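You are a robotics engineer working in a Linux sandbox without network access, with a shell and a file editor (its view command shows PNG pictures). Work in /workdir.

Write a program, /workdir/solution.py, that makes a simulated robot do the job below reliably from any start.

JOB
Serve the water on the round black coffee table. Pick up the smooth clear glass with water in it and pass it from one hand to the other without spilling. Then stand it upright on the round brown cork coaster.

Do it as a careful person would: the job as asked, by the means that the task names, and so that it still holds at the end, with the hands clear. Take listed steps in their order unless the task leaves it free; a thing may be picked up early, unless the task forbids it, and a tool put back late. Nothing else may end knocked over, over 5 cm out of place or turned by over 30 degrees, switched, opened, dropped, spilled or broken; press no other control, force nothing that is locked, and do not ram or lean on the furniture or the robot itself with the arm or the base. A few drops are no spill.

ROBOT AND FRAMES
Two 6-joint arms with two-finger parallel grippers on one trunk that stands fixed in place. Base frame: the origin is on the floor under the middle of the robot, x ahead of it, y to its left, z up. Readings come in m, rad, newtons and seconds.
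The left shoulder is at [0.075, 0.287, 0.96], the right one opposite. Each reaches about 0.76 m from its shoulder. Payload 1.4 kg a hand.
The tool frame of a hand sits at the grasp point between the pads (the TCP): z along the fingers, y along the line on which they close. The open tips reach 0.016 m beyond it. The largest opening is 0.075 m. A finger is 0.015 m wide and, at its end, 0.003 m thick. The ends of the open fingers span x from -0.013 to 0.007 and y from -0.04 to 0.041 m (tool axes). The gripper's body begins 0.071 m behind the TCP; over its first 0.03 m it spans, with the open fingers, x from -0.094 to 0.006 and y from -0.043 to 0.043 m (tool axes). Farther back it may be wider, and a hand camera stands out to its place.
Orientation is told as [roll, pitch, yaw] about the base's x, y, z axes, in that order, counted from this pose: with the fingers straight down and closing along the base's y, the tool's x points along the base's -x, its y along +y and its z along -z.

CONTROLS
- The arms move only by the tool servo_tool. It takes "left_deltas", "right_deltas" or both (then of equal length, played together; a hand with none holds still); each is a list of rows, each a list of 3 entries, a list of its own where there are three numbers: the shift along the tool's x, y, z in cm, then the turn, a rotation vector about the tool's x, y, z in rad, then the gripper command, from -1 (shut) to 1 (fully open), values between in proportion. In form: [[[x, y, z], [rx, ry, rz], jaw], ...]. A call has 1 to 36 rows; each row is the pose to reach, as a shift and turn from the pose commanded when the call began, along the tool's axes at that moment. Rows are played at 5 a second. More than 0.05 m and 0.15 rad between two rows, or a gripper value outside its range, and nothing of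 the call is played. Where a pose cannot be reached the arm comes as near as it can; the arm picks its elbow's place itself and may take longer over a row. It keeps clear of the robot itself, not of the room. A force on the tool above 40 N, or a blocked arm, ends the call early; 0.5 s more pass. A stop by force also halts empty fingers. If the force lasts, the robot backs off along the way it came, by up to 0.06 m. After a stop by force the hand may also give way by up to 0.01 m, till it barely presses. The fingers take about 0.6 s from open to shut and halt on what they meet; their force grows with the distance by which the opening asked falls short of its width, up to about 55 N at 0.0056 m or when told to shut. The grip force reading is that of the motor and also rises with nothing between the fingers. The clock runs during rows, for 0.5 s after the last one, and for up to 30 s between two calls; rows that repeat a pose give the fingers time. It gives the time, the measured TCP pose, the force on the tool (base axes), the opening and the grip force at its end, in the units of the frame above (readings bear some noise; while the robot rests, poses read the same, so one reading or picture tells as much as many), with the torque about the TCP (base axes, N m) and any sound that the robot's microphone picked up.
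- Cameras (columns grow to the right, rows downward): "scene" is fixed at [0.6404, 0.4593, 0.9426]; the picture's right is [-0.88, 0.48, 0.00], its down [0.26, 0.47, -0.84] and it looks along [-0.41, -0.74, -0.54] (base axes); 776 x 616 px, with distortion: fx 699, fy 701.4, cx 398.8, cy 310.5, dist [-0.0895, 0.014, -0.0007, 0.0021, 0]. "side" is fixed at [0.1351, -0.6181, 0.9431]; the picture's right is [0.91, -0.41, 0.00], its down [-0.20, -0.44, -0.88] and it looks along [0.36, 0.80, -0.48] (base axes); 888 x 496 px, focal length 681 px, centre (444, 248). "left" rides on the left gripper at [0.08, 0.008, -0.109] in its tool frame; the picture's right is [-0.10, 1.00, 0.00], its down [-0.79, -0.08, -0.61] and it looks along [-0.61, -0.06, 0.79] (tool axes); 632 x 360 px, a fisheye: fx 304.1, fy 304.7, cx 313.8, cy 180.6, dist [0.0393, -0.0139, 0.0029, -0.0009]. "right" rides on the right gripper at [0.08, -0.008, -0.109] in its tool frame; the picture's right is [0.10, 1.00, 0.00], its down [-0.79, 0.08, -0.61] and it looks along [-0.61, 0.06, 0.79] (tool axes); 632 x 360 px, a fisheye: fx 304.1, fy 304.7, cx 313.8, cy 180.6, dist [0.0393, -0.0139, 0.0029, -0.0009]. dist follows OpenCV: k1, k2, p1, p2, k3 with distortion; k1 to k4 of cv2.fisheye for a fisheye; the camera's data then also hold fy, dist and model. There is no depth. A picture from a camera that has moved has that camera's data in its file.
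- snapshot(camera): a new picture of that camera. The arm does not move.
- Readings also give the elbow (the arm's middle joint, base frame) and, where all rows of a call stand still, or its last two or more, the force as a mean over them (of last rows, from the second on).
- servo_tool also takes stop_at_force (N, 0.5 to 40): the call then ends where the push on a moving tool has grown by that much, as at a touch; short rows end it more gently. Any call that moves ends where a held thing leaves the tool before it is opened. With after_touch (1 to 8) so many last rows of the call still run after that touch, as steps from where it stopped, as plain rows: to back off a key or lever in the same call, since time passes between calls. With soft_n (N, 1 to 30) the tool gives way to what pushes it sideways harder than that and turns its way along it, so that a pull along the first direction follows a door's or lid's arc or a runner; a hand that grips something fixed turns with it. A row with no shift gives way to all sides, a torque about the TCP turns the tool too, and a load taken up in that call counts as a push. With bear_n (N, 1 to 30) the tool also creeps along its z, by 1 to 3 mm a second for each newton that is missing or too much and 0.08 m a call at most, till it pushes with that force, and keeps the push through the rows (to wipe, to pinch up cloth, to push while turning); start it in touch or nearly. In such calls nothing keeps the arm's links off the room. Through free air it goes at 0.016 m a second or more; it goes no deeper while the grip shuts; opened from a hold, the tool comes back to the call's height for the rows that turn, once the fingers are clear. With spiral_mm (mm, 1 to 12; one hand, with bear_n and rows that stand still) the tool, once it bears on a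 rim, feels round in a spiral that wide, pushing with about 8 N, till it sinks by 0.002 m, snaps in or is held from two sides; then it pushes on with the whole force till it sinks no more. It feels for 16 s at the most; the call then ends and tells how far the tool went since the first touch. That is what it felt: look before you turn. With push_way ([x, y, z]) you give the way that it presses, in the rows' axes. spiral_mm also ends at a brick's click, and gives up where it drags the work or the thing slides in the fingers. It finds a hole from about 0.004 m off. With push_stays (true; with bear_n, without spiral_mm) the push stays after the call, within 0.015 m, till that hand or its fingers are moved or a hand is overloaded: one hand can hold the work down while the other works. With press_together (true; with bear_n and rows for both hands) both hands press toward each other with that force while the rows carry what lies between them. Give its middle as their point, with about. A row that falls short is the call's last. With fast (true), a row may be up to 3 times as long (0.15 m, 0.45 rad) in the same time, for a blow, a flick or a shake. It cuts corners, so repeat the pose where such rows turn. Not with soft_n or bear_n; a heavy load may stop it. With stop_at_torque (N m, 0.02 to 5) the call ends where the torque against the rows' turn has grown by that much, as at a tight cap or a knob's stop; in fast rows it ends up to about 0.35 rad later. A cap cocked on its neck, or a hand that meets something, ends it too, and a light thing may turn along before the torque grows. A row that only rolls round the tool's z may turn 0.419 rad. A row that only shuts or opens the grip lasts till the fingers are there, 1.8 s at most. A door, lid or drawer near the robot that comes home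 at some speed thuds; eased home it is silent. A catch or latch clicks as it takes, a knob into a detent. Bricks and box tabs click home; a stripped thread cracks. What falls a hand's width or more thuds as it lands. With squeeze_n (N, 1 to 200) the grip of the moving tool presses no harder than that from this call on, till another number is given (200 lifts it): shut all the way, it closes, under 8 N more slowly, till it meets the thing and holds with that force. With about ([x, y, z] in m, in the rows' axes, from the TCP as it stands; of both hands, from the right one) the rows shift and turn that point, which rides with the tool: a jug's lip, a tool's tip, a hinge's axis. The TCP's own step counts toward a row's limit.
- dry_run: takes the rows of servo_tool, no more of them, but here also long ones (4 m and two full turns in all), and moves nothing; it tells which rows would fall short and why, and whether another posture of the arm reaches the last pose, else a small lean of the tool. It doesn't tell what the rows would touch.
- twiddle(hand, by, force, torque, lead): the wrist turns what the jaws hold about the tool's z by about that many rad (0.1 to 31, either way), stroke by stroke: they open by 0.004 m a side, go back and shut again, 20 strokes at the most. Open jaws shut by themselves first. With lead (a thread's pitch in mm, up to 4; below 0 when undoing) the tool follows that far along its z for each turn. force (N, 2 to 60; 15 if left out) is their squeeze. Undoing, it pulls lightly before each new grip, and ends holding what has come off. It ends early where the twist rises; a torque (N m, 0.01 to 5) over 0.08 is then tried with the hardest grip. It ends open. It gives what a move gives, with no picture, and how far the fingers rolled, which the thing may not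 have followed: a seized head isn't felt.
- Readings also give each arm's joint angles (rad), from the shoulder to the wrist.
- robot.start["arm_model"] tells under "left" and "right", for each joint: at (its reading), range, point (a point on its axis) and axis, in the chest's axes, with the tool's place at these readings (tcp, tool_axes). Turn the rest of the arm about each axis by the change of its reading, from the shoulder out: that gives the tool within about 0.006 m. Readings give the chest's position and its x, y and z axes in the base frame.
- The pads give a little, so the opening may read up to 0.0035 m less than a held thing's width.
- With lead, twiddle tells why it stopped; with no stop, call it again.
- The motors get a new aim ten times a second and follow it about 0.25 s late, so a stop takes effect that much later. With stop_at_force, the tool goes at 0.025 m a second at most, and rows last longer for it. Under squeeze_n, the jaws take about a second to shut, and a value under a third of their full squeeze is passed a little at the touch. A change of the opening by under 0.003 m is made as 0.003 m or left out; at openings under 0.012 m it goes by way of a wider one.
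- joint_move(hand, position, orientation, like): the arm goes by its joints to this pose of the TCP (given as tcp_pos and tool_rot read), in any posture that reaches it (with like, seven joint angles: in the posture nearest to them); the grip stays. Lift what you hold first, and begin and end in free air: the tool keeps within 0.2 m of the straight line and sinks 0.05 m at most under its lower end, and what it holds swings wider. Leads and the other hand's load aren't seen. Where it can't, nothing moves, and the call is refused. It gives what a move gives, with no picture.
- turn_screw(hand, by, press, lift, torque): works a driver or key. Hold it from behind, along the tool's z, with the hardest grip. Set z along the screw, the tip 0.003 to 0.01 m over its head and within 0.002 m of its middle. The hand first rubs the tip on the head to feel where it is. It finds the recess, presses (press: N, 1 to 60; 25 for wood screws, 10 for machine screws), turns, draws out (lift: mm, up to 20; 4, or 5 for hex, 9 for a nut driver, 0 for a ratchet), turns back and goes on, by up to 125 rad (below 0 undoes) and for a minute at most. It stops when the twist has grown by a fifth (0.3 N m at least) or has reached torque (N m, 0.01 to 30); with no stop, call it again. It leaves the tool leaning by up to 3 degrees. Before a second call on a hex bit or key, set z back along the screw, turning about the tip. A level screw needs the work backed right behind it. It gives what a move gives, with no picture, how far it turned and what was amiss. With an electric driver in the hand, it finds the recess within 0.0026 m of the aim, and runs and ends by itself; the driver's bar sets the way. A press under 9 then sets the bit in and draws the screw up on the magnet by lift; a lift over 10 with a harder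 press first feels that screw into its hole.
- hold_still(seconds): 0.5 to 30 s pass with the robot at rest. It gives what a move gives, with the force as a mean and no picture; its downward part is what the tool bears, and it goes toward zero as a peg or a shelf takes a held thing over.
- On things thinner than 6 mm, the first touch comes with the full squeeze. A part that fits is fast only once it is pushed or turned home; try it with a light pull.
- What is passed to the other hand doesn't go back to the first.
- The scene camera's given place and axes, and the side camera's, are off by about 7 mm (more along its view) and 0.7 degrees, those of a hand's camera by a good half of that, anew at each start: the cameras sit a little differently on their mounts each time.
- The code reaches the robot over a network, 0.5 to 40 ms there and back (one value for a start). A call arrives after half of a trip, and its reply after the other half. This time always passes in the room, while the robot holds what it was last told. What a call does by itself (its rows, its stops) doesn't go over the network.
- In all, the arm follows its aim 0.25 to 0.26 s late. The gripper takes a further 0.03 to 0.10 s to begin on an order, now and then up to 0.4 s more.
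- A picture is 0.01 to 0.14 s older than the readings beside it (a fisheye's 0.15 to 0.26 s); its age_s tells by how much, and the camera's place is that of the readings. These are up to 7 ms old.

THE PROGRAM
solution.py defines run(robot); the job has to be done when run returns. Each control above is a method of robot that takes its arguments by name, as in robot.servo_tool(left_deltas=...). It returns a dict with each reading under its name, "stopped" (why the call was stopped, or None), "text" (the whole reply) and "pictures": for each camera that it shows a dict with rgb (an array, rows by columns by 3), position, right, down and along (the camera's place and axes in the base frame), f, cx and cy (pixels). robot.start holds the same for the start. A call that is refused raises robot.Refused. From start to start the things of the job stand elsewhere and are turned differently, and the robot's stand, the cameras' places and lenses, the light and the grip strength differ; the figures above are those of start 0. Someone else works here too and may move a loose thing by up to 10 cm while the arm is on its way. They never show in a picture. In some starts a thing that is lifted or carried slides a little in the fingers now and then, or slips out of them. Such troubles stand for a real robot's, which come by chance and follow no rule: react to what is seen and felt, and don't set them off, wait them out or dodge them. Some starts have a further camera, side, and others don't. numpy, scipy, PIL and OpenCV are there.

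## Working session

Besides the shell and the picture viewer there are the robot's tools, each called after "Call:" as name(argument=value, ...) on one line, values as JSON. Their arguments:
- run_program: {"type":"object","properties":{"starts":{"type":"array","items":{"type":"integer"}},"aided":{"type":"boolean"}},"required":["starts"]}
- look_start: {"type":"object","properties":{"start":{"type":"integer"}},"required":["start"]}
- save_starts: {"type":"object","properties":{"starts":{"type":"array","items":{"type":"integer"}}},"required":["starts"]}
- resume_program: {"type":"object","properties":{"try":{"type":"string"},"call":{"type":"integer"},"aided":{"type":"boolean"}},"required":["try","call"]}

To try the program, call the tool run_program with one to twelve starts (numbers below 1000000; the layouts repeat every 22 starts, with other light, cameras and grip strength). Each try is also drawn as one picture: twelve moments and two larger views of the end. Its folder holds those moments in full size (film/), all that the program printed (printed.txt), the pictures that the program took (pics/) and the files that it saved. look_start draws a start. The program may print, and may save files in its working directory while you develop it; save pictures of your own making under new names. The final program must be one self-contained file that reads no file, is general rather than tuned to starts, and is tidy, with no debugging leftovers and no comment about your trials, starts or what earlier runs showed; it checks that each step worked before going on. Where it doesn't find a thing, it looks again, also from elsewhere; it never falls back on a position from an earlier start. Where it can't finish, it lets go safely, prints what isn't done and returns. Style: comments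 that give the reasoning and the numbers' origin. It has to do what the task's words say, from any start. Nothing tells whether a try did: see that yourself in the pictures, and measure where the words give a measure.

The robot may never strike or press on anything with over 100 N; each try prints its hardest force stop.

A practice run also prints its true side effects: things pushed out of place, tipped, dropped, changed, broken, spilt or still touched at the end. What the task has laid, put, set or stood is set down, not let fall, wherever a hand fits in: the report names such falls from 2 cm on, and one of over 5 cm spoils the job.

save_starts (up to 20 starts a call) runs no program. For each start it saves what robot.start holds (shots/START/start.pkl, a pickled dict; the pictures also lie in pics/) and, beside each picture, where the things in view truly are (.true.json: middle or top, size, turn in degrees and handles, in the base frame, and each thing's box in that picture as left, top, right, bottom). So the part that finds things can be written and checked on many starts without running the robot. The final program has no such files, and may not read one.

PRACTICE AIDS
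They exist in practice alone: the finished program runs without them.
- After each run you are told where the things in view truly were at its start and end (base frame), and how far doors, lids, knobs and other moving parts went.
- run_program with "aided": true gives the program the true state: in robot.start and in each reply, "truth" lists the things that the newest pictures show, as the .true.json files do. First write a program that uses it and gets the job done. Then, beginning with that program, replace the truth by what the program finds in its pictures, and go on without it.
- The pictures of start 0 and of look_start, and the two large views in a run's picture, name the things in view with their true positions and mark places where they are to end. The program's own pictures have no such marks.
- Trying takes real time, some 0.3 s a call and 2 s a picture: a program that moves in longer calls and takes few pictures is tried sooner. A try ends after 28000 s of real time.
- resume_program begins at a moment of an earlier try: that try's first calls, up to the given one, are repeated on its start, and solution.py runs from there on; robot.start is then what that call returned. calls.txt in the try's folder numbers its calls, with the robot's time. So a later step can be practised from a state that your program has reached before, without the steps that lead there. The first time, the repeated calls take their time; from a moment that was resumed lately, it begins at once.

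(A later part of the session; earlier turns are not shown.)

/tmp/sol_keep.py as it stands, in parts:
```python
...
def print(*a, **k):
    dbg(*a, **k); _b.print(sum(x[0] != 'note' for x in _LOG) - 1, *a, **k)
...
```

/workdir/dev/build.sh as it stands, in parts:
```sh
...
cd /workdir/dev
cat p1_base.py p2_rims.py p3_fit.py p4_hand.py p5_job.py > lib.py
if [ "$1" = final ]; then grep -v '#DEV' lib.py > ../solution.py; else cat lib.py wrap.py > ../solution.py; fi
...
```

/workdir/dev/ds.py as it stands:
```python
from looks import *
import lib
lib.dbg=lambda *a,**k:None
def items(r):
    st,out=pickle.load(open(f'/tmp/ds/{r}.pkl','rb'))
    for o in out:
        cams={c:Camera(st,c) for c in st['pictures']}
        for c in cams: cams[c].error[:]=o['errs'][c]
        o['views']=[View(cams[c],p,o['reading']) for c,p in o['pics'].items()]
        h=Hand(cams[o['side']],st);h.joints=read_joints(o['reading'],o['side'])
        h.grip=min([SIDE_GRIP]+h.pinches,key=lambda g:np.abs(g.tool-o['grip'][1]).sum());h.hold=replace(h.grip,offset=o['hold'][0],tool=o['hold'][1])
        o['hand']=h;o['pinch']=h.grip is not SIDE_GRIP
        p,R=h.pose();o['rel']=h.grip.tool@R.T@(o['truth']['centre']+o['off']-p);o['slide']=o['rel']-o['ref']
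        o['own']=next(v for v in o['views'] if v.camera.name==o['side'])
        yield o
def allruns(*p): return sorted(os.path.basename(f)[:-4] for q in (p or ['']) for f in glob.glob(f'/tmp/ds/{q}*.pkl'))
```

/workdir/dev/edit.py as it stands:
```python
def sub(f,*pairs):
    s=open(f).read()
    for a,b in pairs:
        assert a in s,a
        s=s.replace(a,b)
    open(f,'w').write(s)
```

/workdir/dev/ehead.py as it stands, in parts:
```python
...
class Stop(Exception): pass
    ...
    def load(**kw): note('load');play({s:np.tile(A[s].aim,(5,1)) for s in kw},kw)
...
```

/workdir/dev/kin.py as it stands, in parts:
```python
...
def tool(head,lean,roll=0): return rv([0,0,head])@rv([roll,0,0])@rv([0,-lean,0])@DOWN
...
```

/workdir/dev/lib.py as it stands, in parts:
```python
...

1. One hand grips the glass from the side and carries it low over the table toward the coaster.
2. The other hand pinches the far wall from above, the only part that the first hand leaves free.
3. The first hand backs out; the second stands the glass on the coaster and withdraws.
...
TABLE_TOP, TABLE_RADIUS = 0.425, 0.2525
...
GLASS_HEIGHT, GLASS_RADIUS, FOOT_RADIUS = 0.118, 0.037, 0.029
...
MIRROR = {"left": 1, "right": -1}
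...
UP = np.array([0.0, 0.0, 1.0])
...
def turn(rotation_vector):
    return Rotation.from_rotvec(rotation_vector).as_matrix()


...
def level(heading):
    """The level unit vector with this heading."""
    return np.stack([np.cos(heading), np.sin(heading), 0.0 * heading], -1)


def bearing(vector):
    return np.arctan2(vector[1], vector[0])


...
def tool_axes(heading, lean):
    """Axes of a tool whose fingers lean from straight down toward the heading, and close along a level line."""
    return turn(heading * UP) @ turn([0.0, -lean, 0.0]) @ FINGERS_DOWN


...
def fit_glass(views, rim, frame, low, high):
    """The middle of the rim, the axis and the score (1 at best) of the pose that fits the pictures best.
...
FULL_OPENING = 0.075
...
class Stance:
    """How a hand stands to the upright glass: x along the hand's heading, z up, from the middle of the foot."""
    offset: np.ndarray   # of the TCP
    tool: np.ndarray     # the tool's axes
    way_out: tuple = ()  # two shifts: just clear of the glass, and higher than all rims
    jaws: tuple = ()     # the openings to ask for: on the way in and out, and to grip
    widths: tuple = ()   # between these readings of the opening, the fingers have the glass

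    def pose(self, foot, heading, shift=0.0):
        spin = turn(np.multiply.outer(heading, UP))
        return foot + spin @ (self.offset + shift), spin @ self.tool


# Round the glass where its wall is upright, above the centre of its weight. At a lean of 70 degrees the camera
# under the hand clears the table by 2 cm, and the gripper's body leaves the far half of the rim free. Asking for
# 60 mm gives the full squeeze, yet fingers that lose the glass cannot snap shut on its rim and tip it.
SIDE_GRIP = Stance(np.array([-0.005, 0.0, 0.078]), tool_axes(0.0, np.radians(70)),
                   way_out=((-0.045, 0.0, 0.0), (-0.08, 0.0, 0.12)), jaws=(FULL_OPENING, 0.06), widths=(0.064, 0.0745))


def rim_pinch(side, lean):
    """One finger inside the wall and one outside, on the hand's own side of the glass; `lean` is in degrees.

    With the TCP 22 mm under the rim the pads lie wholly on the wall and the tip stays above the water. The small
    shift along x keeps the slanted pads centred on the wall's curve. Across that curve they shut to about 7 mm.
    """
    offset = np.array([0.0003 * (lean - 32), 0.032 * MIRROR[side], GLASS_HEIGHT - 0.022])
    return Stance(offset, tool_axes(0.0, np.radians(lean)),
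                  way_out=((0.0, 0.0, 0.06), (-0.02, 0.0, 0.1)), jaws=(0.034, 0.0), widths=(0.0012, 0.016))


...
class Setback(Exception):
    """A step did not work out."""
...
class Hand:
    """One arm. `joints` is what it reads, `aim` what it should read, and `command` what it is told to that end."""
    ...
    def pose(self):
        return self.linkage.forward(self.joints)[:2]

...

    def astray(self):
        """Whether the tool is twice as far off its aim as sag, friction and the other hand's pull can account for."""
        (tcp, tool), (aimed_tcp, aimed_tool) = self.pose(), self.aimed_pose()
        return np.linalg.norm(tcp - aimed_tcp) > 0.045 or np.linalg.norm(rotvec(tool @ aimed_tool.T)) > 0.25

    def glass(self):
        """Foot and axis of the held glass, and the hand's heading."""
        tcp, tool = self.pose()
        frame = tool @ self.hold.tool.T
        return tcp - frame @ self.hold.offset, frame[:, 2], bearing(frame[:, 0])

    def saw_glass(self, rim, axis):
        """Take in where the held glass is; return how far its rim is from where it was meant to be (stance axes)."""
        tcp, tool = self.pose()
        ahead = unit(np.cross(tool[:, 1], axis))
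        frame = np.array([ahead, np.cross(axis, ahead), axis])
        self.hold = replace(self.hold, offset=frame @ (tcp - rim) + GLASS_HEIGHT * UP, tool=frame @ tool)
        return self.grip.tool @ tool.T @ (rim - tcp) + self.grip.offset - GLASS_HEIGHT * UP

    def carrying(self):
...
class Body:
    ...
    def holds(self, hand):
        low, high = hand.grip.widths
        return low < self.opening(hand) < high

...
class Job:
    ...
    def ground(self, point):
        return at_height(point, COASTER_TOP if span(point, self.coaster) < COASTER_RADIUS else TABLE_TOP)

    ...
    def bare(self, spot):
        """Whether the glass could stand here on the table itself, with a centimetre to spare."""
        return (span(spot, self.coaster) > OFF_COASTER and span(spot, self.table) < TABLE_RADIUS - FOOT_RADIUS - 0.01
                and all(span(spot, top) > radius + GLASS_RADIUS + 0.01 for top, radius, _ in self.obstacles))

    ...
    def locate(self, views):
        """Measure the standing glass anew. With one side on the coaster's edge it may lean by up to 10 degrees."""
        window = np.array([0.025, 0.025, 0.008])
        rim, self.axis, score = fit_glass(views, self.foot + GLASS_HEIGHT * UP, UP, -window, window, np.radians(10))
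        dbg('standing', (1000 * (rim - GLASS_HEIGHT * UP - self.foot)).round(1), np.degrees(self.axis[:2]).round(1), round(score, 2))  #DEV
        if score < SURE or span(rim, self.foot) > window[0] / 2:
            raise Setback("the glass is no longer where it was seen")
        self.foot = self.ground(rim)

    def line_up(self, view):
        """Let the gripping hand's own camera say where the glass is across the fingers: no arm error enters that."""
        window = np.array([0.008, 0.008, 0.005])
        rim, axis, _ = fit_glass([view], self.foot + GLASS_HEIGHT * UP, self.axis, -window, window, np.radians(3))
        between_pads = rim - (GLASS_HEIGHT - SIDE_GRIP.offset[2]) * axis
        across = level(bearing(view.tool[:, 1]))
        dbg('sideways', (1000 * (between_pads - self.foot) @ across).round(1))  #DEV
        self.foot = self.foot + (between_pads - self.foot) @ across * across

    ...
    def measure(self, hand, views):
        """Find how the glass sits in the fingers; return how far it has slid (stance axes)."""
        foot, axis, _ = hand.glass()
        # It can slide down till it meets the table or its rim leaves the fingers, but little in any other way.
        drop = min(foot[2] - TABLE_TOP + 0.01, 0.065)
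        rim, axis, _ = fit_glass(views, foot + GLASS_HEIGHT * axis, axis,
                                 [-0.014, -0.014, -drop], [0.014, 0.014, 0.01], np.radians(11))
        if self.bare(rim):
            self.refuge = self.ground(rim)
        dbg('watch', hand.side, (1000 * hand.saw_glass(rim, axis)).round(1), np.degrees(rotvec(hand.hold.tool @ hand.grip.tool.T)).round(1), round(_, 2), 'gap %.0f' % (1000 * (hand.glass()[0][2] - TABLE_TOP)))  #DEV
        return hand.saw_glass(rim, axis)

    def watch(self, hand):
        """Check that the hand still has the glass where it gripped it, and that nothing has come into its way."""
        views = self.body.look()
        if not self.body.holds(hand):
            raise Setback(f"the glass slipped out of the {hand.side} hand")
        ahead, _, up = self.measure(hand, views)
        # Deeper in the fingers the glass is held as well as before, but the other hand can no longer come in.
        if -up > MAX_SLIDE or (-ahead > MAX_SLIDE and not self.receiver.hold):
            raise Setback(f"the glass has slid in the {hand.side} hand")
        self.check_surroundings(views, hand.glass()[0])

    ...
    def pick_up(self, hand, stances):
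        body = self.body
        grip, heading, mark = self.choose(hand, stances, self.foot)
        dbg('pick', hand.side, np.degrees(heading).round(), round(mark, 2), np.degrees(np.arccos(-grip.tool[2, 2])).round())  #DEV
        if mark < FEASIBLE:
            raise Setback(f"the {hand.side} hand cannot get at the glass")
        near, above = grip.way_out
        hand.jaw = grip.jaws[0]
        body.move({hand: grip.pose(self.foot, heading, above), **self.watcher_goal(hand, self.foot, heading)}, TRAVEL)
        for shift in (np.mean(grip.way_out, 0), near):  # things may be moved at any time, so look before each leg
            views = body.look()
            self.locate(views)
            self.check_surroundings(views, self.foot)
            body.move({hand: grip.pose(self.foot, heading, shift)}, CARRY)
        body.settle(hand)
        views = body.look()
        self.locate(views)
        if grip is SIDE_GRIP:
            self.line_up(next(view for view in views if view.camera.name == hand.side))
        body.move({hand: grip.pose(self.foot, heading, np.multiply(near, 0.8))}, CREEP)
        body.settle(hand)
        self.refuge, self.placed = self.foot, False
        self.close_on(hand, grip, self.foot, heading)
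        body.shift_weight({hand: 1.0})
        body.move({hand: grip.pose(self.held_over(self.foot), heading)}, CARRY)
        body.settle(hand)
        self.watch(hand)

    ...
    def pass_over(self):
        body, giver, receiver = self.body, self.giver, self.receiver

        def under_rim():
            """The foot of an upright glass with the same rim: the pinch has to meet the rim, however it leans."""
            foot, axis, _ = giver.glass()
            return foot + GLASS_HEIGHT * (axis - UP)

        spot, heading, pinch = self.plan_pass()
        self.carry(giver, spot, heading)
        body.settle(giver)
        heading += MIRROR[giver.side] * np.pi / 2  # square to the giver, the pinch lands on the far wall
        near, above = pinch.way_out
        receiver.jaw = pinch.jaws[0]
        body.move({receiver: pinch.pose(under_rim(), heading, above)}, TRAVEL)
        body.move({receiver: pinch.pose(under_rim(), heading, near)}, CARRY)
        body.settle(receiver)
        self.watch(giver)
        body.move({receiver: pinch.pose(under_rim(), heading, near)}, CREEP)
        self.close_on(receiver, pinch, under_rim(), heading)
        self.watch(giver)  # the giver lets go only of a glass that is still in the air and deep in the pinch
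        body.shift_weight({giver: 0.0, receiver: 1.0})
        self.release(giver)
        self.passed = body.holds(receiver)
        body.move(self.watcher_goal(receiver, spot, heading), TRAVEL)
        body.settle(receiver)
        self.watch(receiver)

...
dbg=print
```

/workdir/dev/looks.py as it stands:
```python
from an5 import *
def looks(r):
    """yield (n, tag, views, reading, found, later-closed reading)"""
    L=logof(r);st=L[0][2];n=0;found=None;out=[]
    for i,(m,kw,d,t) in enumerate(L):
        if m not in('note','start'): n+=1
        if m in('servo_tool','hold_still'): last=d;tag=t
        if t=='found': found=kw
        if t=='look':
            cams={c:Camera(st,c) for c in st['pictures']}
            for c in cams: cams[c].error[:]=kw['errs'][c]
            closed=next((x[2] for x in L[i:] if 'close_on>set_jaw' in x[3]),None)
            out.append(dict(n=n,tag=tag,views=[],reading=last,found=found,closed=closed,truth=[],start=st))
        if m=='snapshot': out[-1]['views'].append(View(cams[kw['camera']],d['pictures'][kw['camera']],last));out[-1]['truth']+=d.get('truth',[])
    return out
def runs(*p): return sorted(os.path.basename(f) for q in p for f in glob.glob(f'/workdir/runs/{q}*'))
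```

View /tmp/a.png

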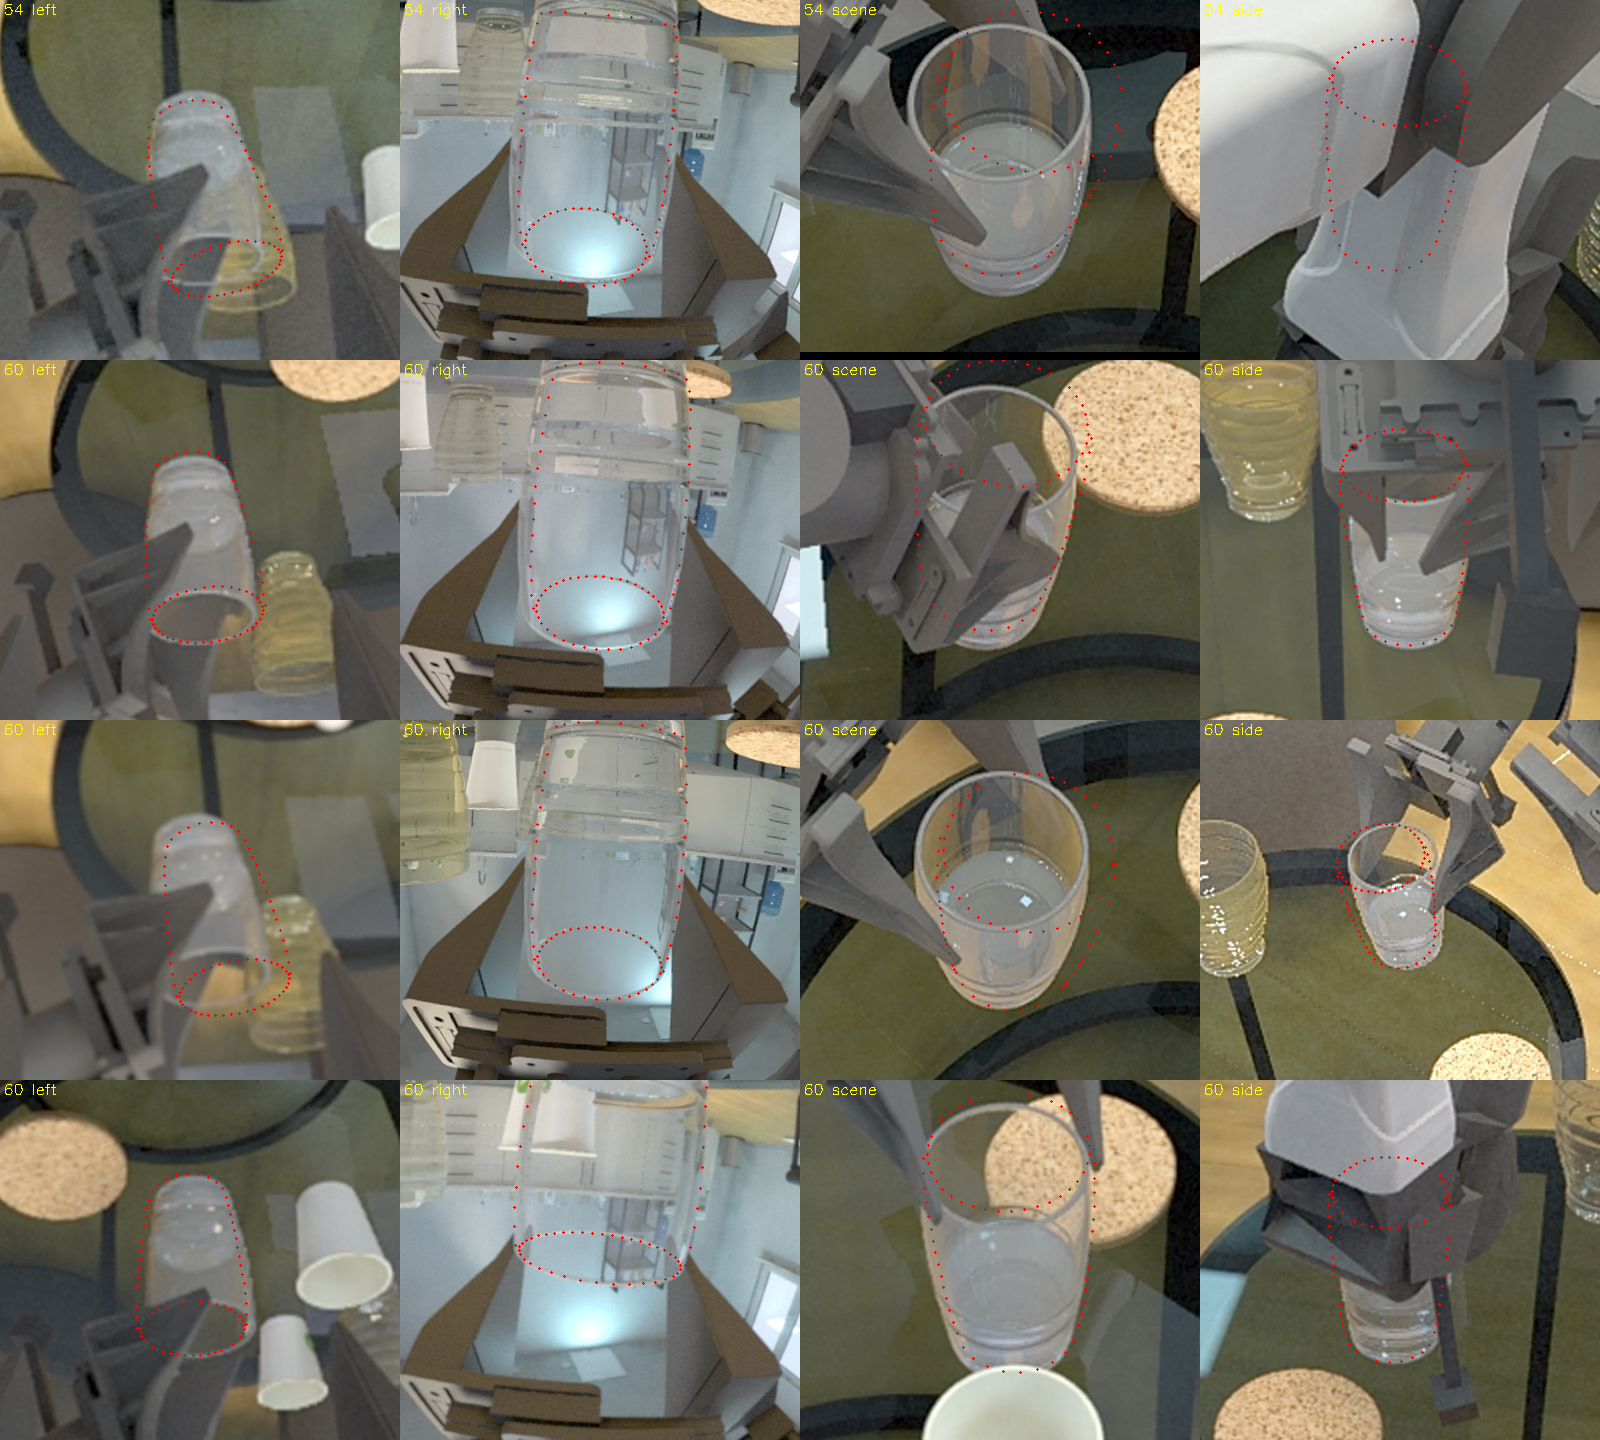

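```bash
cd /workdir/dev; cat > t_h.py <<'E'
from ds import *
from multiprocessing import Pool
np.set_printoptions(formatter={'float':'{:5.1f}'.format},linewidth=250)
W={True:([-.02,-.004,-.04,-.25,.06],[.015,.006,.012,.25,.14]),False:([-.025,-.006,-.055,-.2,-.04],[.015,.006,.012,.2,.04])}
def est(o,views,old=False):
    h=o['hand'];tcp,tool=h.pose();F=tool@h.grip.tool.T;r0=tcp+F@(GLASS_HEIGHT*UP-h.grip.offset)
    if old:
        foot,axis,_=h.glass();drop=min(foot[2]-TABLE_TOP+.01,.065)
        rim,ax,s=fit_glass(views,foot+GLASS_HEIGHT*axis,np.eye(3),np.r_[-.014,-.014,-drop,axis[:2]-.19],np.r_[.014,.014,.01,axis[:2]+.19])
    else: rim,ax,s=fit_glass(views,r0,F,*W[o['pinch']])
    return np.r_[1000*(rim-r0)@F,np.degrees((ax@F)[:2]),100*s,1000*(rim-.059*ax-o['truth']['centre']-o['off'])@F,np.degrees(np.arccos(ax[2]))-o['truth']['tilt']]
def f(r):
    return [(r,o['n'],o['pinch'],o['both'],1000*o['slide'],o['truth']['tilt'],est(o,[o['own']] if o['pinch'] else o['views']),est(o,o['views'],True)) for o in items(r)]
if __name__=='__main__':
    with Pool(2) as p: R=sum(p.map(f,allruns(*sys.argv[1:]),1),[])
    pickle.dump(R,open('/tmp/R.pkl','wb'))
E
cat > t_h2.py <<'E'
from t_h import *
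R=pickle.load(open('/tmp/R.pkl','rb'))
for P,B in ((True,False),(False,False),(False,True)):
    S=[x for x in R if x[2]==P and x[3]==B];print('=====',P,B,len(S))
    for k in (6,7):
        E=np.array([x[k] for x in S]);print('mean',E.mean(0),'sd',E.std(0));print(' min',E.min(0),'max',E.max(0))
    for r,n,p,b,sl,t,e,e0 in S:
        if np.abs(e[6:9]).max()>9 or abs(e[9])>4 or e[2]<-7 or sl[2]<-7 or e[0]<-8 or (p and e[5]<50): print('%14s %3d'%(r,n),sl,'%2d'%t,e[:6],e[6:],'|',e0[:6],e0[6:])
E
export OMP_NUM_THREADS=1 OPENBLAS_NUM_THREADS=1; time python t_h.py; python t_h2.py
```

```text
Still running in the background as job /tmp/bash_jobs.1000/9ae682cdc65e (pid 9346).
```

```bash
cat /tmp/bash_jobs.1000/9ae682cdc65e/std{out,err} | cut -c1-200
```

```text
===== True False 196
mean [  0.9   1.3   1.8  -0.1   5.7  66.4   2.0  -0.3   3.2   0.5] sd [  2.8   1.1   2.5   2.7   0.7   9.5   2.6   2.1   2.7   1.5]
 min [ -2.1  -1.3 -13.7  -3.6   3.3  25.3  -4.2  -5.6  -0.3  -1.0] max [ 15.0   6.0  11.5  13.9   6.9  78.4   7.4   5.2  24.4   9.4]
mean [ -0.4   1.4   0.7  -0.2   5.6  41.5   0.6  -0.1   2.2   0.4] sd [  1.5   1.2   5.3   1.2   3.2   5.6   2.0   2.2   3.8   2.1]
 min [ -6.1  -3.7 -41.0  -3.4  -7.3  26.3  -3.5 -13.7 -28.9  -2.1] max [  2.8   8.7   7.4   5.3  21.5  54.1   6.3   5.3   7.1  16.4]
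  016_start213  95 [ -1.2  -0.4  -0.5]  5 [  2.2  -1.3 -13.7   3.0   3.4  60.1] [  3.7   1.2   3.3   0.2] | [  2.1  -1.7 -15.0   5.0   1.8  45.7] [  1.4   2.4   2.1   0.1]
  021_start243  83 [ -0.1   2.4   0.3]  4 [ 11.4   5.2  -0.1  10.7   3.4  30.7] [ -3.6   2.7   0.1   7.7] | [ -0.3  -3.7   1.3  -1.4  -4.6  47.0] [ -2.7   2.0   0.5   0.9]
  021_start243  89 [  0.6   4.0   0.8]  4 [ 15.0   5.9   0.5  11.1   3.4  32.0] [ -1.1   1.8   0.3   7.4] | [  0.9  -2.8   1.5  -1.8  -4.3  46.3] [ -1.9   1.0   0.2   0.7]
  021_start243  95 [ -0.1   5.6  -0.7]  4 [ 14.8   5.5   0.3  10.0   3.4  30.4] [  0.7  -0.1   1.4   6.4] | [  0.5  -1.4   1.6  -1.9  -3.9  43.2] [ -1.4   0.4   1.8   0.5]
  021_start245  48 [ -2.0  -0.1  -1.4]  6 [ 15.0   6.0  10.6  12.1   3.4  25.3] [  0.5  -3.4   8.8   6.6] | [  1.0  -0.6   3.6  -0.6  -5.6  52.5] [ -0.4  -0.7   0.6  -0.1]
  021_start245  54 [ -2.4  -2.9  -1.3]  7 [ 14.5   6.0   4.0   8.4   3.4  27.0] [  4.2  -0.7   1.4   1.1] | [  2.4  -1.7   3.0  -0.3  -6.2  45.5] [  1.2   1.5  -0.1  -0.3]
  021_start246  95 [ -1.6   0.2  -1.1]  6 [ 13.3   5.3   6.5  13.9   3.4  31.8] [ -4.2  -4.8   8.7   9.4] | [  2.1  -0.5   0.1  -1.7  -5.7  35.9] [  0.6  -1.3   0.7  -0.1]
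  021_start246 101 [ -1.3  -0.7  -0.9]  6 [ 14.6   6.0   5.4  13.8   3.3  29.9] [ -3.2  -3.2   7.4   8.7] | [  1.4  -0.5   0.4  -2.0  -5.2  35.3] [ -0.1  -0.8   0.8  -0.3]
  021_start249  48 [  0.3  -0.4 -15.2]  7 [ -2.1   6.0  11.5   4.9   3.4  26.3] [ -2.7  -5.3  24.4  -1.0] | [ -4.3  -1.1 -10.4  -3.2  -7.3  50.8] [  3.4  -1.3   2.7   1.0]
  021_start249  54 [  2.5  -0.9 -15.3]  7 [ 14.9   6.0   9.2  13.8   4.2  30.0] [  2.9  -5.6  23.7   7.9] | [  0.2   0.2 -10.2  -0.4  -6.0  50.4] [  2.7  -0.8   2.8  -0.9]
===== False False 424
mean [ -0.3   0.1  -2.5   0.4  -0.1  39.0   0.5   0.5   1.7   0.6] sd [  3.4   2.5   8.6   1.6   1.1   7.2   1.8   2.1   1.8   1.0]
 min [-15.8  -5.9 -46.9  -4.4  -2.3  21.2  -4.9  -8.0  -2.7  -4.1] max [ 11.4   6.0   6.0  11.2   2.3  54.5   7.2  11.0   7.0   4.6]
mean [ -0.4   0.1  -2.7   0.4  -0.1  39.3   0.5   0.5   1.6   0.7] sd [  3.4   2.9   8.6   1.6   1.3   7.2   1.7   2.0   1.8   0.9]
 min [-15.3 -10.3 -46.9  -4.4  -5.5  20.9  -4.5  -5.8  -5.9  -2.7] max [ 11.4  12.6   5.7  14.6   5.7  54.7   7.0  11.1   6.9   5.0]
  016_start211  42 [-15.1   4.8 -44.2]  3 [-11.8  -0.1 -39.8   1.5  -2.3  30.9] [  3.7  -4.8   4.8  -1.4] | [-11.8  -0.5 -39.4   1.4  -3.2  31.8] [  3.9  -4.3   5.2  -0.5]
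  016_start211 225 [-16.7  -0.8 -37.6]  5 [-11.9   2.7 -40.5   3.6   2.3  38.1] [  1.8  -1.6  -2.7  -0.8] | [-12.0   3.8 -40.8   3.4   3.7  39.0] [  1.8  -2.0  -3.0   0.0]
  016_start213  60 [-10.2  -4.1  -5.2]  2 [ -4.3  -4.8  -8.0   1.6   0.7  34.5] [  3.1   3.5  -1.3   0.2] | [ -7.8  -0.4  -7.7  -0.8   4.2  30.2] [  2.1   4.4  -0.8   2.5]
  016_start213  66 [-12.0  -5.7  -5.4]  2 [ -5.8  -5.4  -7.9   1.8   1.5  34.2] [  3.1   3.6  -0.8   0.5] | [ -7.3  -0.1  -8.6   0.8   5.7  31.3] [  2.6   4.7  -1.3   3.7]
  016_start213  77 [-11.5  -6.1  -4.5]  1 [-10.9  -0.4  -5.9  -0.9  -0.4  22.2] [  0.4  11.0   0.1   0.1] | [-11.0  -0.6  -6.0  -1.1  -0.7  22.1] [  0.4  11.1  -0.0   0.5]
  018_start223  42 [ -7.8   3.6 -32.6]  6 [ -5.7   1.6 -32.2   2.2  -2.3  39.2] [  1.3   1.2   1.8  -2.6] | [ -6.5  -0.5 -32.3   1.8  -4.6  44.7] [  0.8   1.5   1.8  -0.7]
  018_start225  71 [ -6.3  -1.2  -2.7]  1 [ -8.4  -1.4  -3.5  -2.5  -1.0  29.6] [ -1.5   1.5   1.1   1.5] | [ -8.2  -1.6  -3.6  -2.7  -0.9  29.9] [ -1.2   1.2   1.0   1.6]
  018_start229  54 [-10.6   0.9 -40.4]  5 [ -2.6   5.9 -39.5   5.8  -2.2  43.8] [ -0.3  -0.0   1.4   0.1] | [ -2.6   5.9 -39.6   5.6  -2.5  44.0] [ -0.1   0.2   1.3   0.1]
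  021_start244  84 [-16.5  -0.5 -44.0]  0 [-15.8   4.0 -42.0   0.3  -2.2  28.8] [  3.2   1.6   2.3   1.6] | [-15.3   4.4 -41.6   0.8  -1.2  29.1] [  3.2   1.0   2.7   0.6]
  021_start251  80 [-19.3   2.7 -44.8] 14 [ -4.5   6.0 -42.9  11.2  -2.2  36.2] [  0.7  -3.1   1.1  -4.1] | [ -2.5   4.6 -42.7  14.6  -4.6  48.9] [ -0.7  -2.0   2.2  -0.2]
  021_start255  48 [ -6.6  -4.4 -47.1]  1 [ -2.3  -0.5 -45.4   0.6   2.3  45.1] [ -0.9   1.9   0.6  -0.6] | [ -2.5  -0.2 -45.3   0.3   2.7  45.4] [ -0.8   1.8   0.7  -0.1]
  021_start255 353 [ -1.7  -0.7 -43.6]  0 [  1.9   0.7 -43.2   0.7   1.5  50.2] [  0.0   0.3   0.5   0.1] | [  1.9   0.9 -43.1   0.7   1.8  50.2] [  0.1   0.3   0.6   0.4]
  021_start255 410 [ -4.9  -2.8 -36.0]  4 [ -2.6  -0.6 -34.0   1.3   2.3  45.3] [ -0.7   1.7   1.6  -1.3] | [ -2.9   1.5 -34.0   0.8   4.6  49.0] [ -0.5   1.4   1.7   0.7]
  022_start257  72 [-11.6  -6.5  -5.9]  1 [ -6.6  -2.6  -7.4   1.7   2.3  35.6] [ -0.4   3.5  -2.7   1.8] | [ -5.9  -1.6  -6.9   1.9   2.8  35.1] [  0.0   4.0  -2.2   2.4]
  022_start258  48 [-18.3   2.7 -47.5]  2 [ -7.7   1.3 -41.5   2.6  -1.0  44.5] [  0.4   0.9   2.3  -0.3] | [ -7.7   1.2 -41.6   2.6  -1.1  44.5] [  0.4   0.9   2.3  -0.3]
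  022_start269  66 [ -8.2  -1.3  -5.8]  4 [-11.0  -1.0  -5.8  -3.7   1.8  29.0] [ -1.5   0.7   0.4   0.6] | [-10.6  -0.3  -5.9  -3.6   2.3  29.3] [ -1.1   0.9   0.3   0.8]
  022_start269  77 [ -7.3  -0.4  -4.5]  4 [ -8.1  -0.9  -3.0  -3.3   1.1  22.4] [  0.1   0.5   1.8  -0.7] | [ -8.4  -1.0  -3.0  -3.4   1.1  22.3] [ -0.1   0.5   1.8  -0.6]
  023_start269  48 [ -5.2   1.2 -45.6]  0 [  4.3  -1.3 -46.9   1.8  -0.3  38.2] [ -2.2  -0.6  -0.0   1.0] | [  4.3  -1.4 -46.9   1.6  -0.3  38.3] [ -2.0  -0.8  -0.1   1.0]
  024_start102  66 [ -8.4   0.9 -47.6]  0 [ -6.3   2.8 -45.7   4.0   2.2  26.0] [  0.9  -0.1   2.3   4.5] | [ -6.5   2.9 -46.6   3.9   2.8  27.0] [  0.9  -0.6   1.5   5.0]
  024_start102  71 [ -8.7   2.0 -48.0]  0 [ -6.7   2.9 -46.8   3.9   2.3  25.5] [  1.0  -1.1   1.8   4.6] | [ -6.7   3.0 -46.8   3.8   2.8  25.8] [  1.1  -1.5   1.7   5.0]
  024_start108  48 [ -9.1   4.4 -43.9]  2 [ -8.9   0.7 -43.4   1.8  -2.3  34.2] [ -2.6  -0.3   1.4  -1.0] | [ -8.3   0.1 -43.2   2.4  -3.4  35.6] [ -2.6   0.2   1.6   0.3]
  024_start108  53 [ -9.9   5.0 -44.8]  2 [-10.9   1.7 -46.0   0.9  -2.3  33.6] [ -2.9   0.1  -0.3  -1.0] | [-11.0   0.9 -46.2   1.1  -3.9  34.8] [ -3.2   1.0  -0.4   0.5]
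  024_start203  66 [ -9.4  -3.6  -2.3]  1 [ -8.8  -3.8  -4.2  -0.3   1.0  39.6] [ -1.7  -0.8  -0.4   0.8] | [ -8.6  -3.9  -4.3  -0.1   1.0  39.6] [ -1.8  -0.8  -0.4   0.8]
  024_start223  48 [ -6.9   7.2 -26.6]  6 [ -7.5   0.7 -26.7   1.2  -2.3  38.8] [  0.8  -1.7   1.7  -3.5] | [ -8.0  -0.3 -27.2   1.0  -5.0  45.0] [  0.5   0.2   1.3  -0.9]
  024_start223  53 [ -6.6   6.8 -26.2]  6 [ -7.3   0.8 -26.7   1.1  -2.3  39.7] [  0.7  -1.1   1.3  -3.5] | [ -7.7  -0.1 -26.8   1.0  -4.8  45.1] [  0.5   0.5   1.4  -1.1]
    026_start5  60 [ -5.8  -1.6 -47.3]  1 [  1.2  -5.6 -43.4   3.9  -2.3  32.4] [  0.8  -1.8   2.4   1.4] | [  0.9  -5.4 -43.3   3.9  -2.1  32.4] [  0.5  -1.8   2.5   1.3]
    026_start5  65 [ -5.8  -1.6 -47.3]  1 [ -0.4  -4.9 -43.7   3.1  -1.7  31.4] [  0.1  -1.6   2.1   0.4] | [ -1.2  -2.3 -42.2   1.8  -1.0  30.7] [  0.5   0.1   3.5  -0.4]
    026_start7  84 [ -0.8  -1.4  -5.2]  4 [  2.1   2.7  -8.6   3.8  -0.4  42.8] [  1.6  -0.2  -0.6  -0.3] | [  2.2   3.7  -9.3   4.1   1.1  43.3] [  1.3  -0.7  -1.3   0.1]
===== False True 76
mean [  1.7   0.1  -0.9   5.5   0.4  29.6  -0.2  -0.1   2.9   0.3] sd [  4.1   2.7   5.3   1.9   1.1   4.7   2.3   2.2   3.0   1.2]
 min [-13.6  -6.0 -36.4  -5.4  -2.3  19.4  -4.9  -6.3  -1.7  -2.0] max [ 14.7   6.0  12.0  11.2   2.3  43.4   5.5   8.4  16.2   6.2]
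mean [  1.4   0.5  -1.3   5.5   0.7  29.9  -0.3  -0.0   2.4   0.3] sd [  3.7   3.0   4.9   1.2   1.8   4.5   2.2   2.0   2.1   1.0]
 min [ -5.8 -10.2 -36.9   0.6  -4.8  20.8  -5.6  -5.1  -1.6  -2.0] max [ 18.6   7.2   8.2  10.3   8.2  43.4   4.9   5.1   9.7   4.5]
  016_start213  85 [-12.5  -4.9  -5.2]  5 [-13.6  -0.4  -0.5  -5.4   1.0  19.4] [  3.1   8.4   6.5  -1.5] | [ -5.8   2.9  -3.5   3.3   8.2  20.8] [  2.0   4.3   4.0   3.2]
  016_start219  85 [ -0.8  -0.2  -2.6]  5 [  8.3  -2.3  12.0   5.4  -2.3  22.2] [  2.7  -5.4  16.2   0.8] | [  5.1  -0.1  -4.8   5.3  -0.9  21.6] [ -0.4  -4.5  -0.7   0.4]
  021_start254  81 [-10.4   4.1 -43.0]  2 [ -1.6   2.0 -36.4   1.1   2.3  26.4] [  5.0  -0.9   5.0   0.4] | [ -2.2   2.9 -36.9   0.6   3.2  26.7] [  4.8  -0.9   4.6   1.3]
  022_start269 178 [  2.1   2.8  -2.7]  7 [ 14.7  -0.9  -2.0  11.2   2.2  19.4] [ -1.9   1.4   3.6   4.4] | [ 18.6  -0.6  -1.4  10.3   5.2  22.8] [  2.9  -1.3   4.2   4.5]
   026_start10  79 [ -0.2   2.2   0.3]  6 [ 11.7  -1.3   7.9  11.1  -0.1  23.8] [  0.9  -2.6   9.2   4.7] | [ 11.1  -1.3   8.2   9.9  -0.2  23.8] [  1.5  -2.5   9.3   3.5]
   026_start13  79 [ -1.2   1.2  -1.0]  5 [ 14.3  -1.5  12.0  11.2  -0.4  26.4] [  5.5  -6.3  15.0   6.2] | [  2.4   5.1  -0.8   5.3   0.3  32.5] [ -0.4  -0.5   1.3   0.3]

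real	12m40.230s
user	24m8.288s
sys	0m36.574s
```

```bash
cd /workdir/dev; cat > t_h3.py <<'E'
from ds import *
from multiprocessing import Pool
np.set_printoptions(formatter={'float':'{:5.1f}'.format},linewidth=250)
def f(r):
    out=[]
    for o in items(r):
        h=o['hand'];own=o['own']
        if o['both']:
            own=next(v for v in o['views'] if v.camera.linkage and v is not o['own']);st=pickle.load(open(f'/tmp/ds/{r}.pkl','rb'))[0]
            h=Hand(own.camera,st);h.joints=own.joints;h.grip=min(h.pinches,key=lambda g:abs(g.tool[2,2]-h.pose()[1][2,2]))
        elif not o['pinch']: continue
        tcp,tool=h.pose();F=tool@h.grip.tool.T;r0=tcp+F@(GLASS_HEIGHT*UP-h.grip.offset);m=MIRROR[h.side];E=[]
        for W in (([-.02,-.01,-.055,-.25,-.14],[.014,.01,.01,.25,.14]),([-.014,m*.001-.004,-.04,-.2,m*.09-.04],[.014,m*.001+.004,.01,.2,m*.09+.04])):
            rim,ax,s=fit_glass([own],r0,F,*W);E.append(np.r_[1000*(rim-r0)@F,np.degrees((ax@F)[:2]),100*s]*[1,m,1,1,m,1])
        out.append((r,o['n'],o['both'],1000*o['slide'],*E))
    return out
if __name__=='__main__':
    with Pool(2) as p: R=sum(p.map(f,allruns(*sys.argv[1:]),1),[])
    for B in (False,True):
        S=[x for x in R if x[2]==B];print('=====',B,len(S))
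        for k in (4,5):
            E=np.array([x[k] for x in S]);print('mean',E.mean(0),'sd',E.std(0),' min',E.min(0),'max',E.max(0))
        for r,n,b,sl,e,e2 in S:
            if min(e[5],e2[5])<50 or np.abs(e-e2)[:5].max()>2: print(r,n,sl,e,e2)
E
export OMP_NUM_THREADS=1 OPENBLAS_NUM_THREADS=1; time python t_h3.py
```

```text
===== False 196
mean [  0.4   1.0   1.5  -0.6   5.8  67.8] sd [  1.2   0.5   2.6   1.2   0.6   5.4]  min [ -2.6  -1.6 -13.3  -3.5   2.2  47.5] max [ 11.9   2.7   7.4   4.7   6.9  78.4]
mean [  0.4   1.0   1.5  -0.7   5.8  67.6] sd [  0.9   0.5   2.6   1.1   0.5   5.5]  min [ -2.4  -1.7 -13.7  -3.6   3.3  47.9] max [  5.7   2.7   7.3   4.8   6.9  78.4]
021_start243 83 [ -0.1   2.4   0.3] [ -0.8   2.7   1.8  -2.3   4.6  49.0] [ -0.8   2.7   1.8  -2.3   4.6  49.2]
021_start243 89 [  0.6   4.0   0.8] [ 11.9  -1.6  -2.6   4.6   2.2  47.5] [ -0.1   2.2   1.8  -2.2   4.2  47.9]
===== True 76
mean [ -0.1   0.6  -3.0  -2.2   5.7  55.6] sd [  3.1   1.5  12.5   3.8   1.2   7.4]  min [-12.8  -5.0 -45.5 -13.8  -0.3  38.8] max [ 12.2   2.0   4.4   4.6   7.8  68.5]
mean [  0.7   1.1   0.9  -0.6   5.7  56.7] sd [  1.7   0.4   4.7   1.4   0.7   5.9]  min [ -1.5  -0.9 -33.6  -4.4   2.9  43.7] max [ 14.0   2.0   4.4   5.2   7.1  68.3]
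016_start203 165 [ -2.4   3.0  -0.8] [ -1.5  -5.0 -42.6 -13.6   6.6  41.7] [  0.8   1.1  -0.8  -0.5   6.1  53.8]
016_start213 85 [-12.5  -4.9  -5.2] [-12.8  -1.4 -14.8  -8.0   2.9  41.1] [  1.8  -0.9 -13.3   3.8   3.7  46.5]
018_start224 73 [ -5.8   4.1  -1.5] [  0.1   0.9   0.6   0.7   5.1  48.0] [  0.6   0.9   0.3   0.8   5.5  48.4]
018_start225 79 [-10.6  -1.1  -1.6] [ -9.5  -2.2 -30.3 -13.0   7.7  42.4] [  0.2   1.0   2.9   0.7   5.8  50.6]
021_start243 73 [  0.8  -2.4  -1.3] [ 12.2  -1.9  -3.3   4.6   0.9  52.1] [ 14.0   1.5  -4.1   5.1   2.9  44.4]
021_start245 153 [ -4.5   0.5  -2.6] [  0.4   0.9  -0.3  -0.4   5.0  49.9] [  0.7   0.8  -0.4  -0.4   5.1  49.8]
021_start248 109 [ -6.4   0.7  -2.2] [  4.0   1.2   2.5  -2.3   5.6  50.0] [  4.4   1.2   2.3  -2.3   5.7  49.8]
021_start254 81 [-10.4   4.1 -43.0] [  4.3  -1.6 -33.1   0.4  -0.3  50.4] [ -1.0   1.6 -33.6  -4.4   2.9  43.7]
022_start257 91 [-14.0  -5.9  -5.0] [  2.4   0.4   1.9  -1.3   5.5  41.3] [  0.5   1.3   2.7  -0.6   5.3  55.1]
022_start264 91 [ -9.2   1.4  -1.7] [ -0.3   1.4   3.6  -1.3   6.4  46.5] [  0.4   1.4   3.3  -1.1   6.4  47.7]
022_start269 85 [-11.7  -0.5  -3.3] [ -4.9  -2.3 -33.1 -10.8   7.5  44.0] [  0.1   1.2   2.4   1.7   5.4  46.4]
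023_start269 492 [ -2.2   3.9  -3.0] [-12.6  -2.7 -31.6 -11.7   6.5  39.7] [  0.1   0.8  -0.6   5.2   5.8  49.5]
023_start270 91 [ -7.4  -0.3  -1.6] [  1.7   1.0   0.6  -0.7   6.0  49.9] [  1.7   0.9   0.6  -0.7   5.9  49.8]
024_start203 85 [-11.8  -2.0  -2.1] [ -3.6  -3.4 -34.6 -13.8   6.7  43.5] [ -0.5   0.2   3.3  -0.5   5.4  44.6]
024_start269 85 [-10.9  -4.8  -1.7] [  1.3   1.2   2.8  -1.5   6.0  49.4] [  0.4   1.3   3.0  -0.8   5.7  55.4]
026_start0 103 [ -7.4   2.1  -3.3] [  0.5   1.1   0.8  -0.8   5.5  46.4] [  0.4   1.5   0.8  -0.8   5.6  47.0]
026_start10 79 [ -0.2   2.2   0.3] [ -3.7   0.5   0.8  -4.4   4.8  43.4] [ -0.3   0.8   0.8  -0.5   5.4  63.7]
026_start269 134 [-10.1   0.1  -3.2] [ -2.3  -3.3 -40.8 -12.2   7.8  43.2] [  0.0   0.7  -0.3   0.1   5.3  53.0]
026_start301 79 [-10.2  -1.7  -4.7] [ -3.9  -2.2 -33.4 -11.7   7.4  38.8] [ -0.4   1.2   1.8   0.9   5.6  48.0]
026_start5 148 [ -4.0   2.2  -1.4] [ -3.4  -3.9 -45.5 -13.8   7.7  43.1] [  1.8   0.8  -2.3   0.2   5.6  55.2]
real	1m19.892s
user	2m21.565s
sys	0m13.355s
```

```bash
cd /workdir/dev; python - <<'E'
from edit import sub
sub('p4_hand.py',
('''    widths: tuple = ()   # between these readings of the opening, the fingers have the glass

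    def pose(self, foot, heading, shift=0.0):
        spin = turn(np.multiply.outer(heading, UP))
        return foot + spin @ (self.offset + shift), spin @ self.tool
''','''    widths: tuple = ()   # between these readings of the opening, the fingers have the glass
    leeway: tuple = ()   # the bounds of how it can then sit in them, as fit_glass takes them

    def pose(self, foot, heading, shift=0.0):
        spin = turn(np.multiply.outer(heading, UP))
        return foot + spin @ (self.offset + shift), spin @ self.tool

    def glass(self, tcp, tool):
        """The other way round: the foot of the glass and the stance's axes, for a hand in this pose."""
        frame = tool @ self.tool.T
        return tcp - frame @ self.offset, frame
'''),
('''# 60 mm gives the full squeeze, yet fingers that lose the glass cannot snap shut on its rim and tip it.
''','''# 60 mm gives the full squeeze, yet fingers that lose the glass cannot snap shut on its rim and tip it. Between
# the pads the glass can swing, and slide down till its rim leaves them, but hardly move across.
'''),
('''jaws=(FULL_OPENING, 0.06), widths=(0.064, 0.0745))
''','''jaws=(FULL_OPENING, 0.06), widths=(0.064, 0.0745),
                   leeway=((-0.02, -0.008, -0.055, -0.2, -0.09), (0.012, 0.008, 0.008, 0.26, 0.09)))
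'''),
('''Across that curve they shut to about 7 mm.
    """
    offset = np.array([0.0003 * (lean - 32), 0.032 * MIRROR[side], GLASS_HEIGHT - 0.022])
    return Stance(offset, tool_axes(0.0, np.radians(lean)),
                  way_out=((0.0, 0.0, 0.06), (-0.02, 0.0, 0.1)), jaws=(0.034, 0.0), widths=(0.0012, 0.016))
''','''Across that curve they shut to about 7 mm,
    and they tilt the glass by a steady 0.1 rad.
    """
    offset = np.array([0.0003 * (lean - 32), 0.032 * MIRROR[side], GLASS_HEIGHT - 0.022])
    seat = MIRROR[side] * np.array([0.0, 0.001, 0.0, 0.0, 0.095])
    return Stance(offset, tool_axes(0.0, np.radians(lean)),
                  way_out=((0.0, 0.0, 0.06), (-0.02, 0.0, 0.1)), jaws=(0.034, 0.0), widths=(0.0012, 0.016),
                  leeway=(seat - (0.012, 0.003, 0.038, 0.15, 0.04), seat + (0.012, 0.003, 0.01, 0.15, 0.04)))
'''),
('''        tcp, tool = self.pose()
        frame = tool @ self.hold.tool.T
        return tcp - frame @ self.hold.offset, frame[:, 2], bearing(frame[:, 0])
''','''        foot, frame = self.hold.glass(*self.pose())
        return foot, frame[:, 2], bearing(frame[:, 0])
'''),
('''        """Take in where the held glass is; return how far its rim is from where it was meant to be (stance axes)."""
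''',''),
('''        return self.grip.tool @ tool.T @ (rim - tcp) + self.grip.offset - GLASS_HEIGHT * UP
''',''),
('''    def astray(self):''','''    def own(self, views):
        return [view for view in views if view.camera.name == self.side]

    def astray(self):'''),
)
sub('p5_job.py',
('''        window = np.array([0.025, 0.025, 0.008])
        rim, self.axis, score = fit_glass(views, self.foot + GLASS_HEIGHT * UP, UP, -window, window, np.radians(10))
''','''        window = np.array([0.025, 0.025, 0.008, 0.175, 0.175])
        rim, self.axis, score = fit_glass(views, self.foot + GLASS_HEIGHT * UP, np.eye(3), -window, window)
'''),
('''    def line_up(self, view):''','''    def line_up(self, hand, views):'''),
('''        window = np.array([0.008, 0.008, 0.005])
        rim, axis, _ = fit_glass([view], self.foot + GLASS_HEIGHT * UP, self.axis, -window, window, np.radians(3))
''','''        seen, window = np.r_[0, 0, 0, self.axis[:2]], np.array([0.008, 0.008, 0.005, 0.05, 0.05])
        rim = self.foot + GLASS_HEIGHT * UP
        rim, axis, _ = fit_glass(hand.own(views), rim, np.eye(3), seen - window, seen + window)
'''),
("across = level(bearing(view.tool[:, 1]))","across = level(bearing(hand.pose()[1][:, 1]))"),
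("self.line_up(next(view for view in views if view.camera.name == hand.side))","self.line_up(hand, views)"),
('''        foot, axis, _ = hand.glass()
        # It can slide down till it meets the table or its rim leaves the fingers, but little in any other way.
        drop = min(foot[2] - TABLE_TOP + 0.01, 0.065)
        rim, axis, _ = fit_glass(views, foot + GLASS_HEIGHT * axis, axis,
                                 [-0.014, -0.014, -drop], [0.014, 0.014, 0.01], np.radians(11))
        if self.bare(rim):
            self.refuge = self.ground(rim)
        dbg('watch', hand.side, (1000 * hand.saw_glass(rim, axis)).round(1),''','''        if hand.grip is not SIDE_GRIP:  # a pinching hand hides the rim from all cameras but its own
            views = hand.own(views)
        foot, frame = hand.grip.glass(*hand.pose())
        meant = foot + GLASS_HEIGHT * frame[:, 2]
        rim, axis, _ = fit_glass(views, meant, frame, *hand.grip.leeway)
        hand.saw_glass(rim, axis)
        if self.bare(rim):
            self.refuge = self.ground(rim)
        dbg('watch', hand.side, (1000 * (rim - meant) @ frame).round(1),'''),
('''        return hand.saw_glass(rim, axis)
''','''        return (rim - meant) @ frame
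'''),
('''        if not self.body.holds(hand):
            raise Setback(f"the glass slipped out of the {hand.side} hand")
        ahead,''','''        for holder in self.body.hands:
            if holder.grip and not self.body.holds(holder):
                raise Setback(f"the glass slipped out of the {holder.side} hand")
        ahead,'''),
('''        self.watch(giver)  # the giver lets go only of a glass that is still in the air and deep in the pinch''',
'''        self.watch(receiver)  # the giver lets go only of a glass that is still in the air and deep in the pinch'''),
)
sub('p1_base.py',
('''1. One hand grips the glass from the side and carries it low over the table toward the coaster.
''','''1. One hand grips the glass from the side and carries it low over the table to a place near the coaster.
'''))
E
./build.sh; grep -v '#DEV' lib.py | awk 'length>120'; cat mkinj.py
```

```text
# usage: mkinj.py layout=mode ... ; appends fault injection to the dev build
import sys
from common import *
M={tuple(np.round(thing(int(a.split('=')[0]),'clear')['centre'][:2],3).tolist()):a.split('=')[1] for a in sys.argv[1:]}
open('../solution.py','a').write('\n_M=%r\n'%M+'''
_run2 = run
_orig = dict(Job.__dict__)
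def run(robot):
    for k, v in _orig.items():
        if callable(v): setattr(Job, k, v)
    g = next(x for x in robot.start['truth'] if 'clear' in x['name'])['centre'][:2]
    mode = _M[min(_M, key=lambda k: np.hypot(k[0]-g[0], k[1]-g[1]))]; _b.print('MODE', mode); once = [1]
    def go_on(self):
        if once and mode not in ('drop', 'dropg', 'slide'):
            once.clear(); self.receiver, self.giver = self.body.hands
            if mode == 'swap': self.giver, self.receiver = self.body.hands
            if mode == 'fetch':
                b = self.bare; f = self.foot; self.bare = lambda s: b(s) and (self.giver.hold or span(s, f) > .06); return self.fetch(self.giver)
            if mode == 'foot': self.foot = self.foot + [.03, .03, 0]
            if mode == 'foot2': self.foot = self.foot + [-.012, .012, 0]
            if mode == 'coaster': self.coaster = self.coaster + [.05, -.04, 0]
            if mode == 'stall':
                self.body.move({self.giver: (np.array([.3, -.12, .68]), tool_axes(0.3, np.radians(55)))}, TRAVEL)
        _orig['go_on'](self)
    def serve(self):
        if once and mode == 'drop':
            once.clear(); h = self.receiver
            self.body.set_jaw(h, -.1); t, R = h.aimed_pose(); self.body.move({h: (t + .01 * UP, R)}, CREEP); self.body.set_jaw(h, -1.); self.watch(h)
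        _orig['serve'](self)
    def close_on(self, hand, *a):
        if once and mode == 'dropg' and hand is self.receiver:
            once.clear(); self.body.set_jaw(self.giver, 1.); self.body.set_jaw(self.giver, -1.)
        _orig['close_on'](self, hand, *a)
    Job.go_on, Job.serve, Job.close_on = go_on, serve, close_on
    _run2(robot)
''')
```

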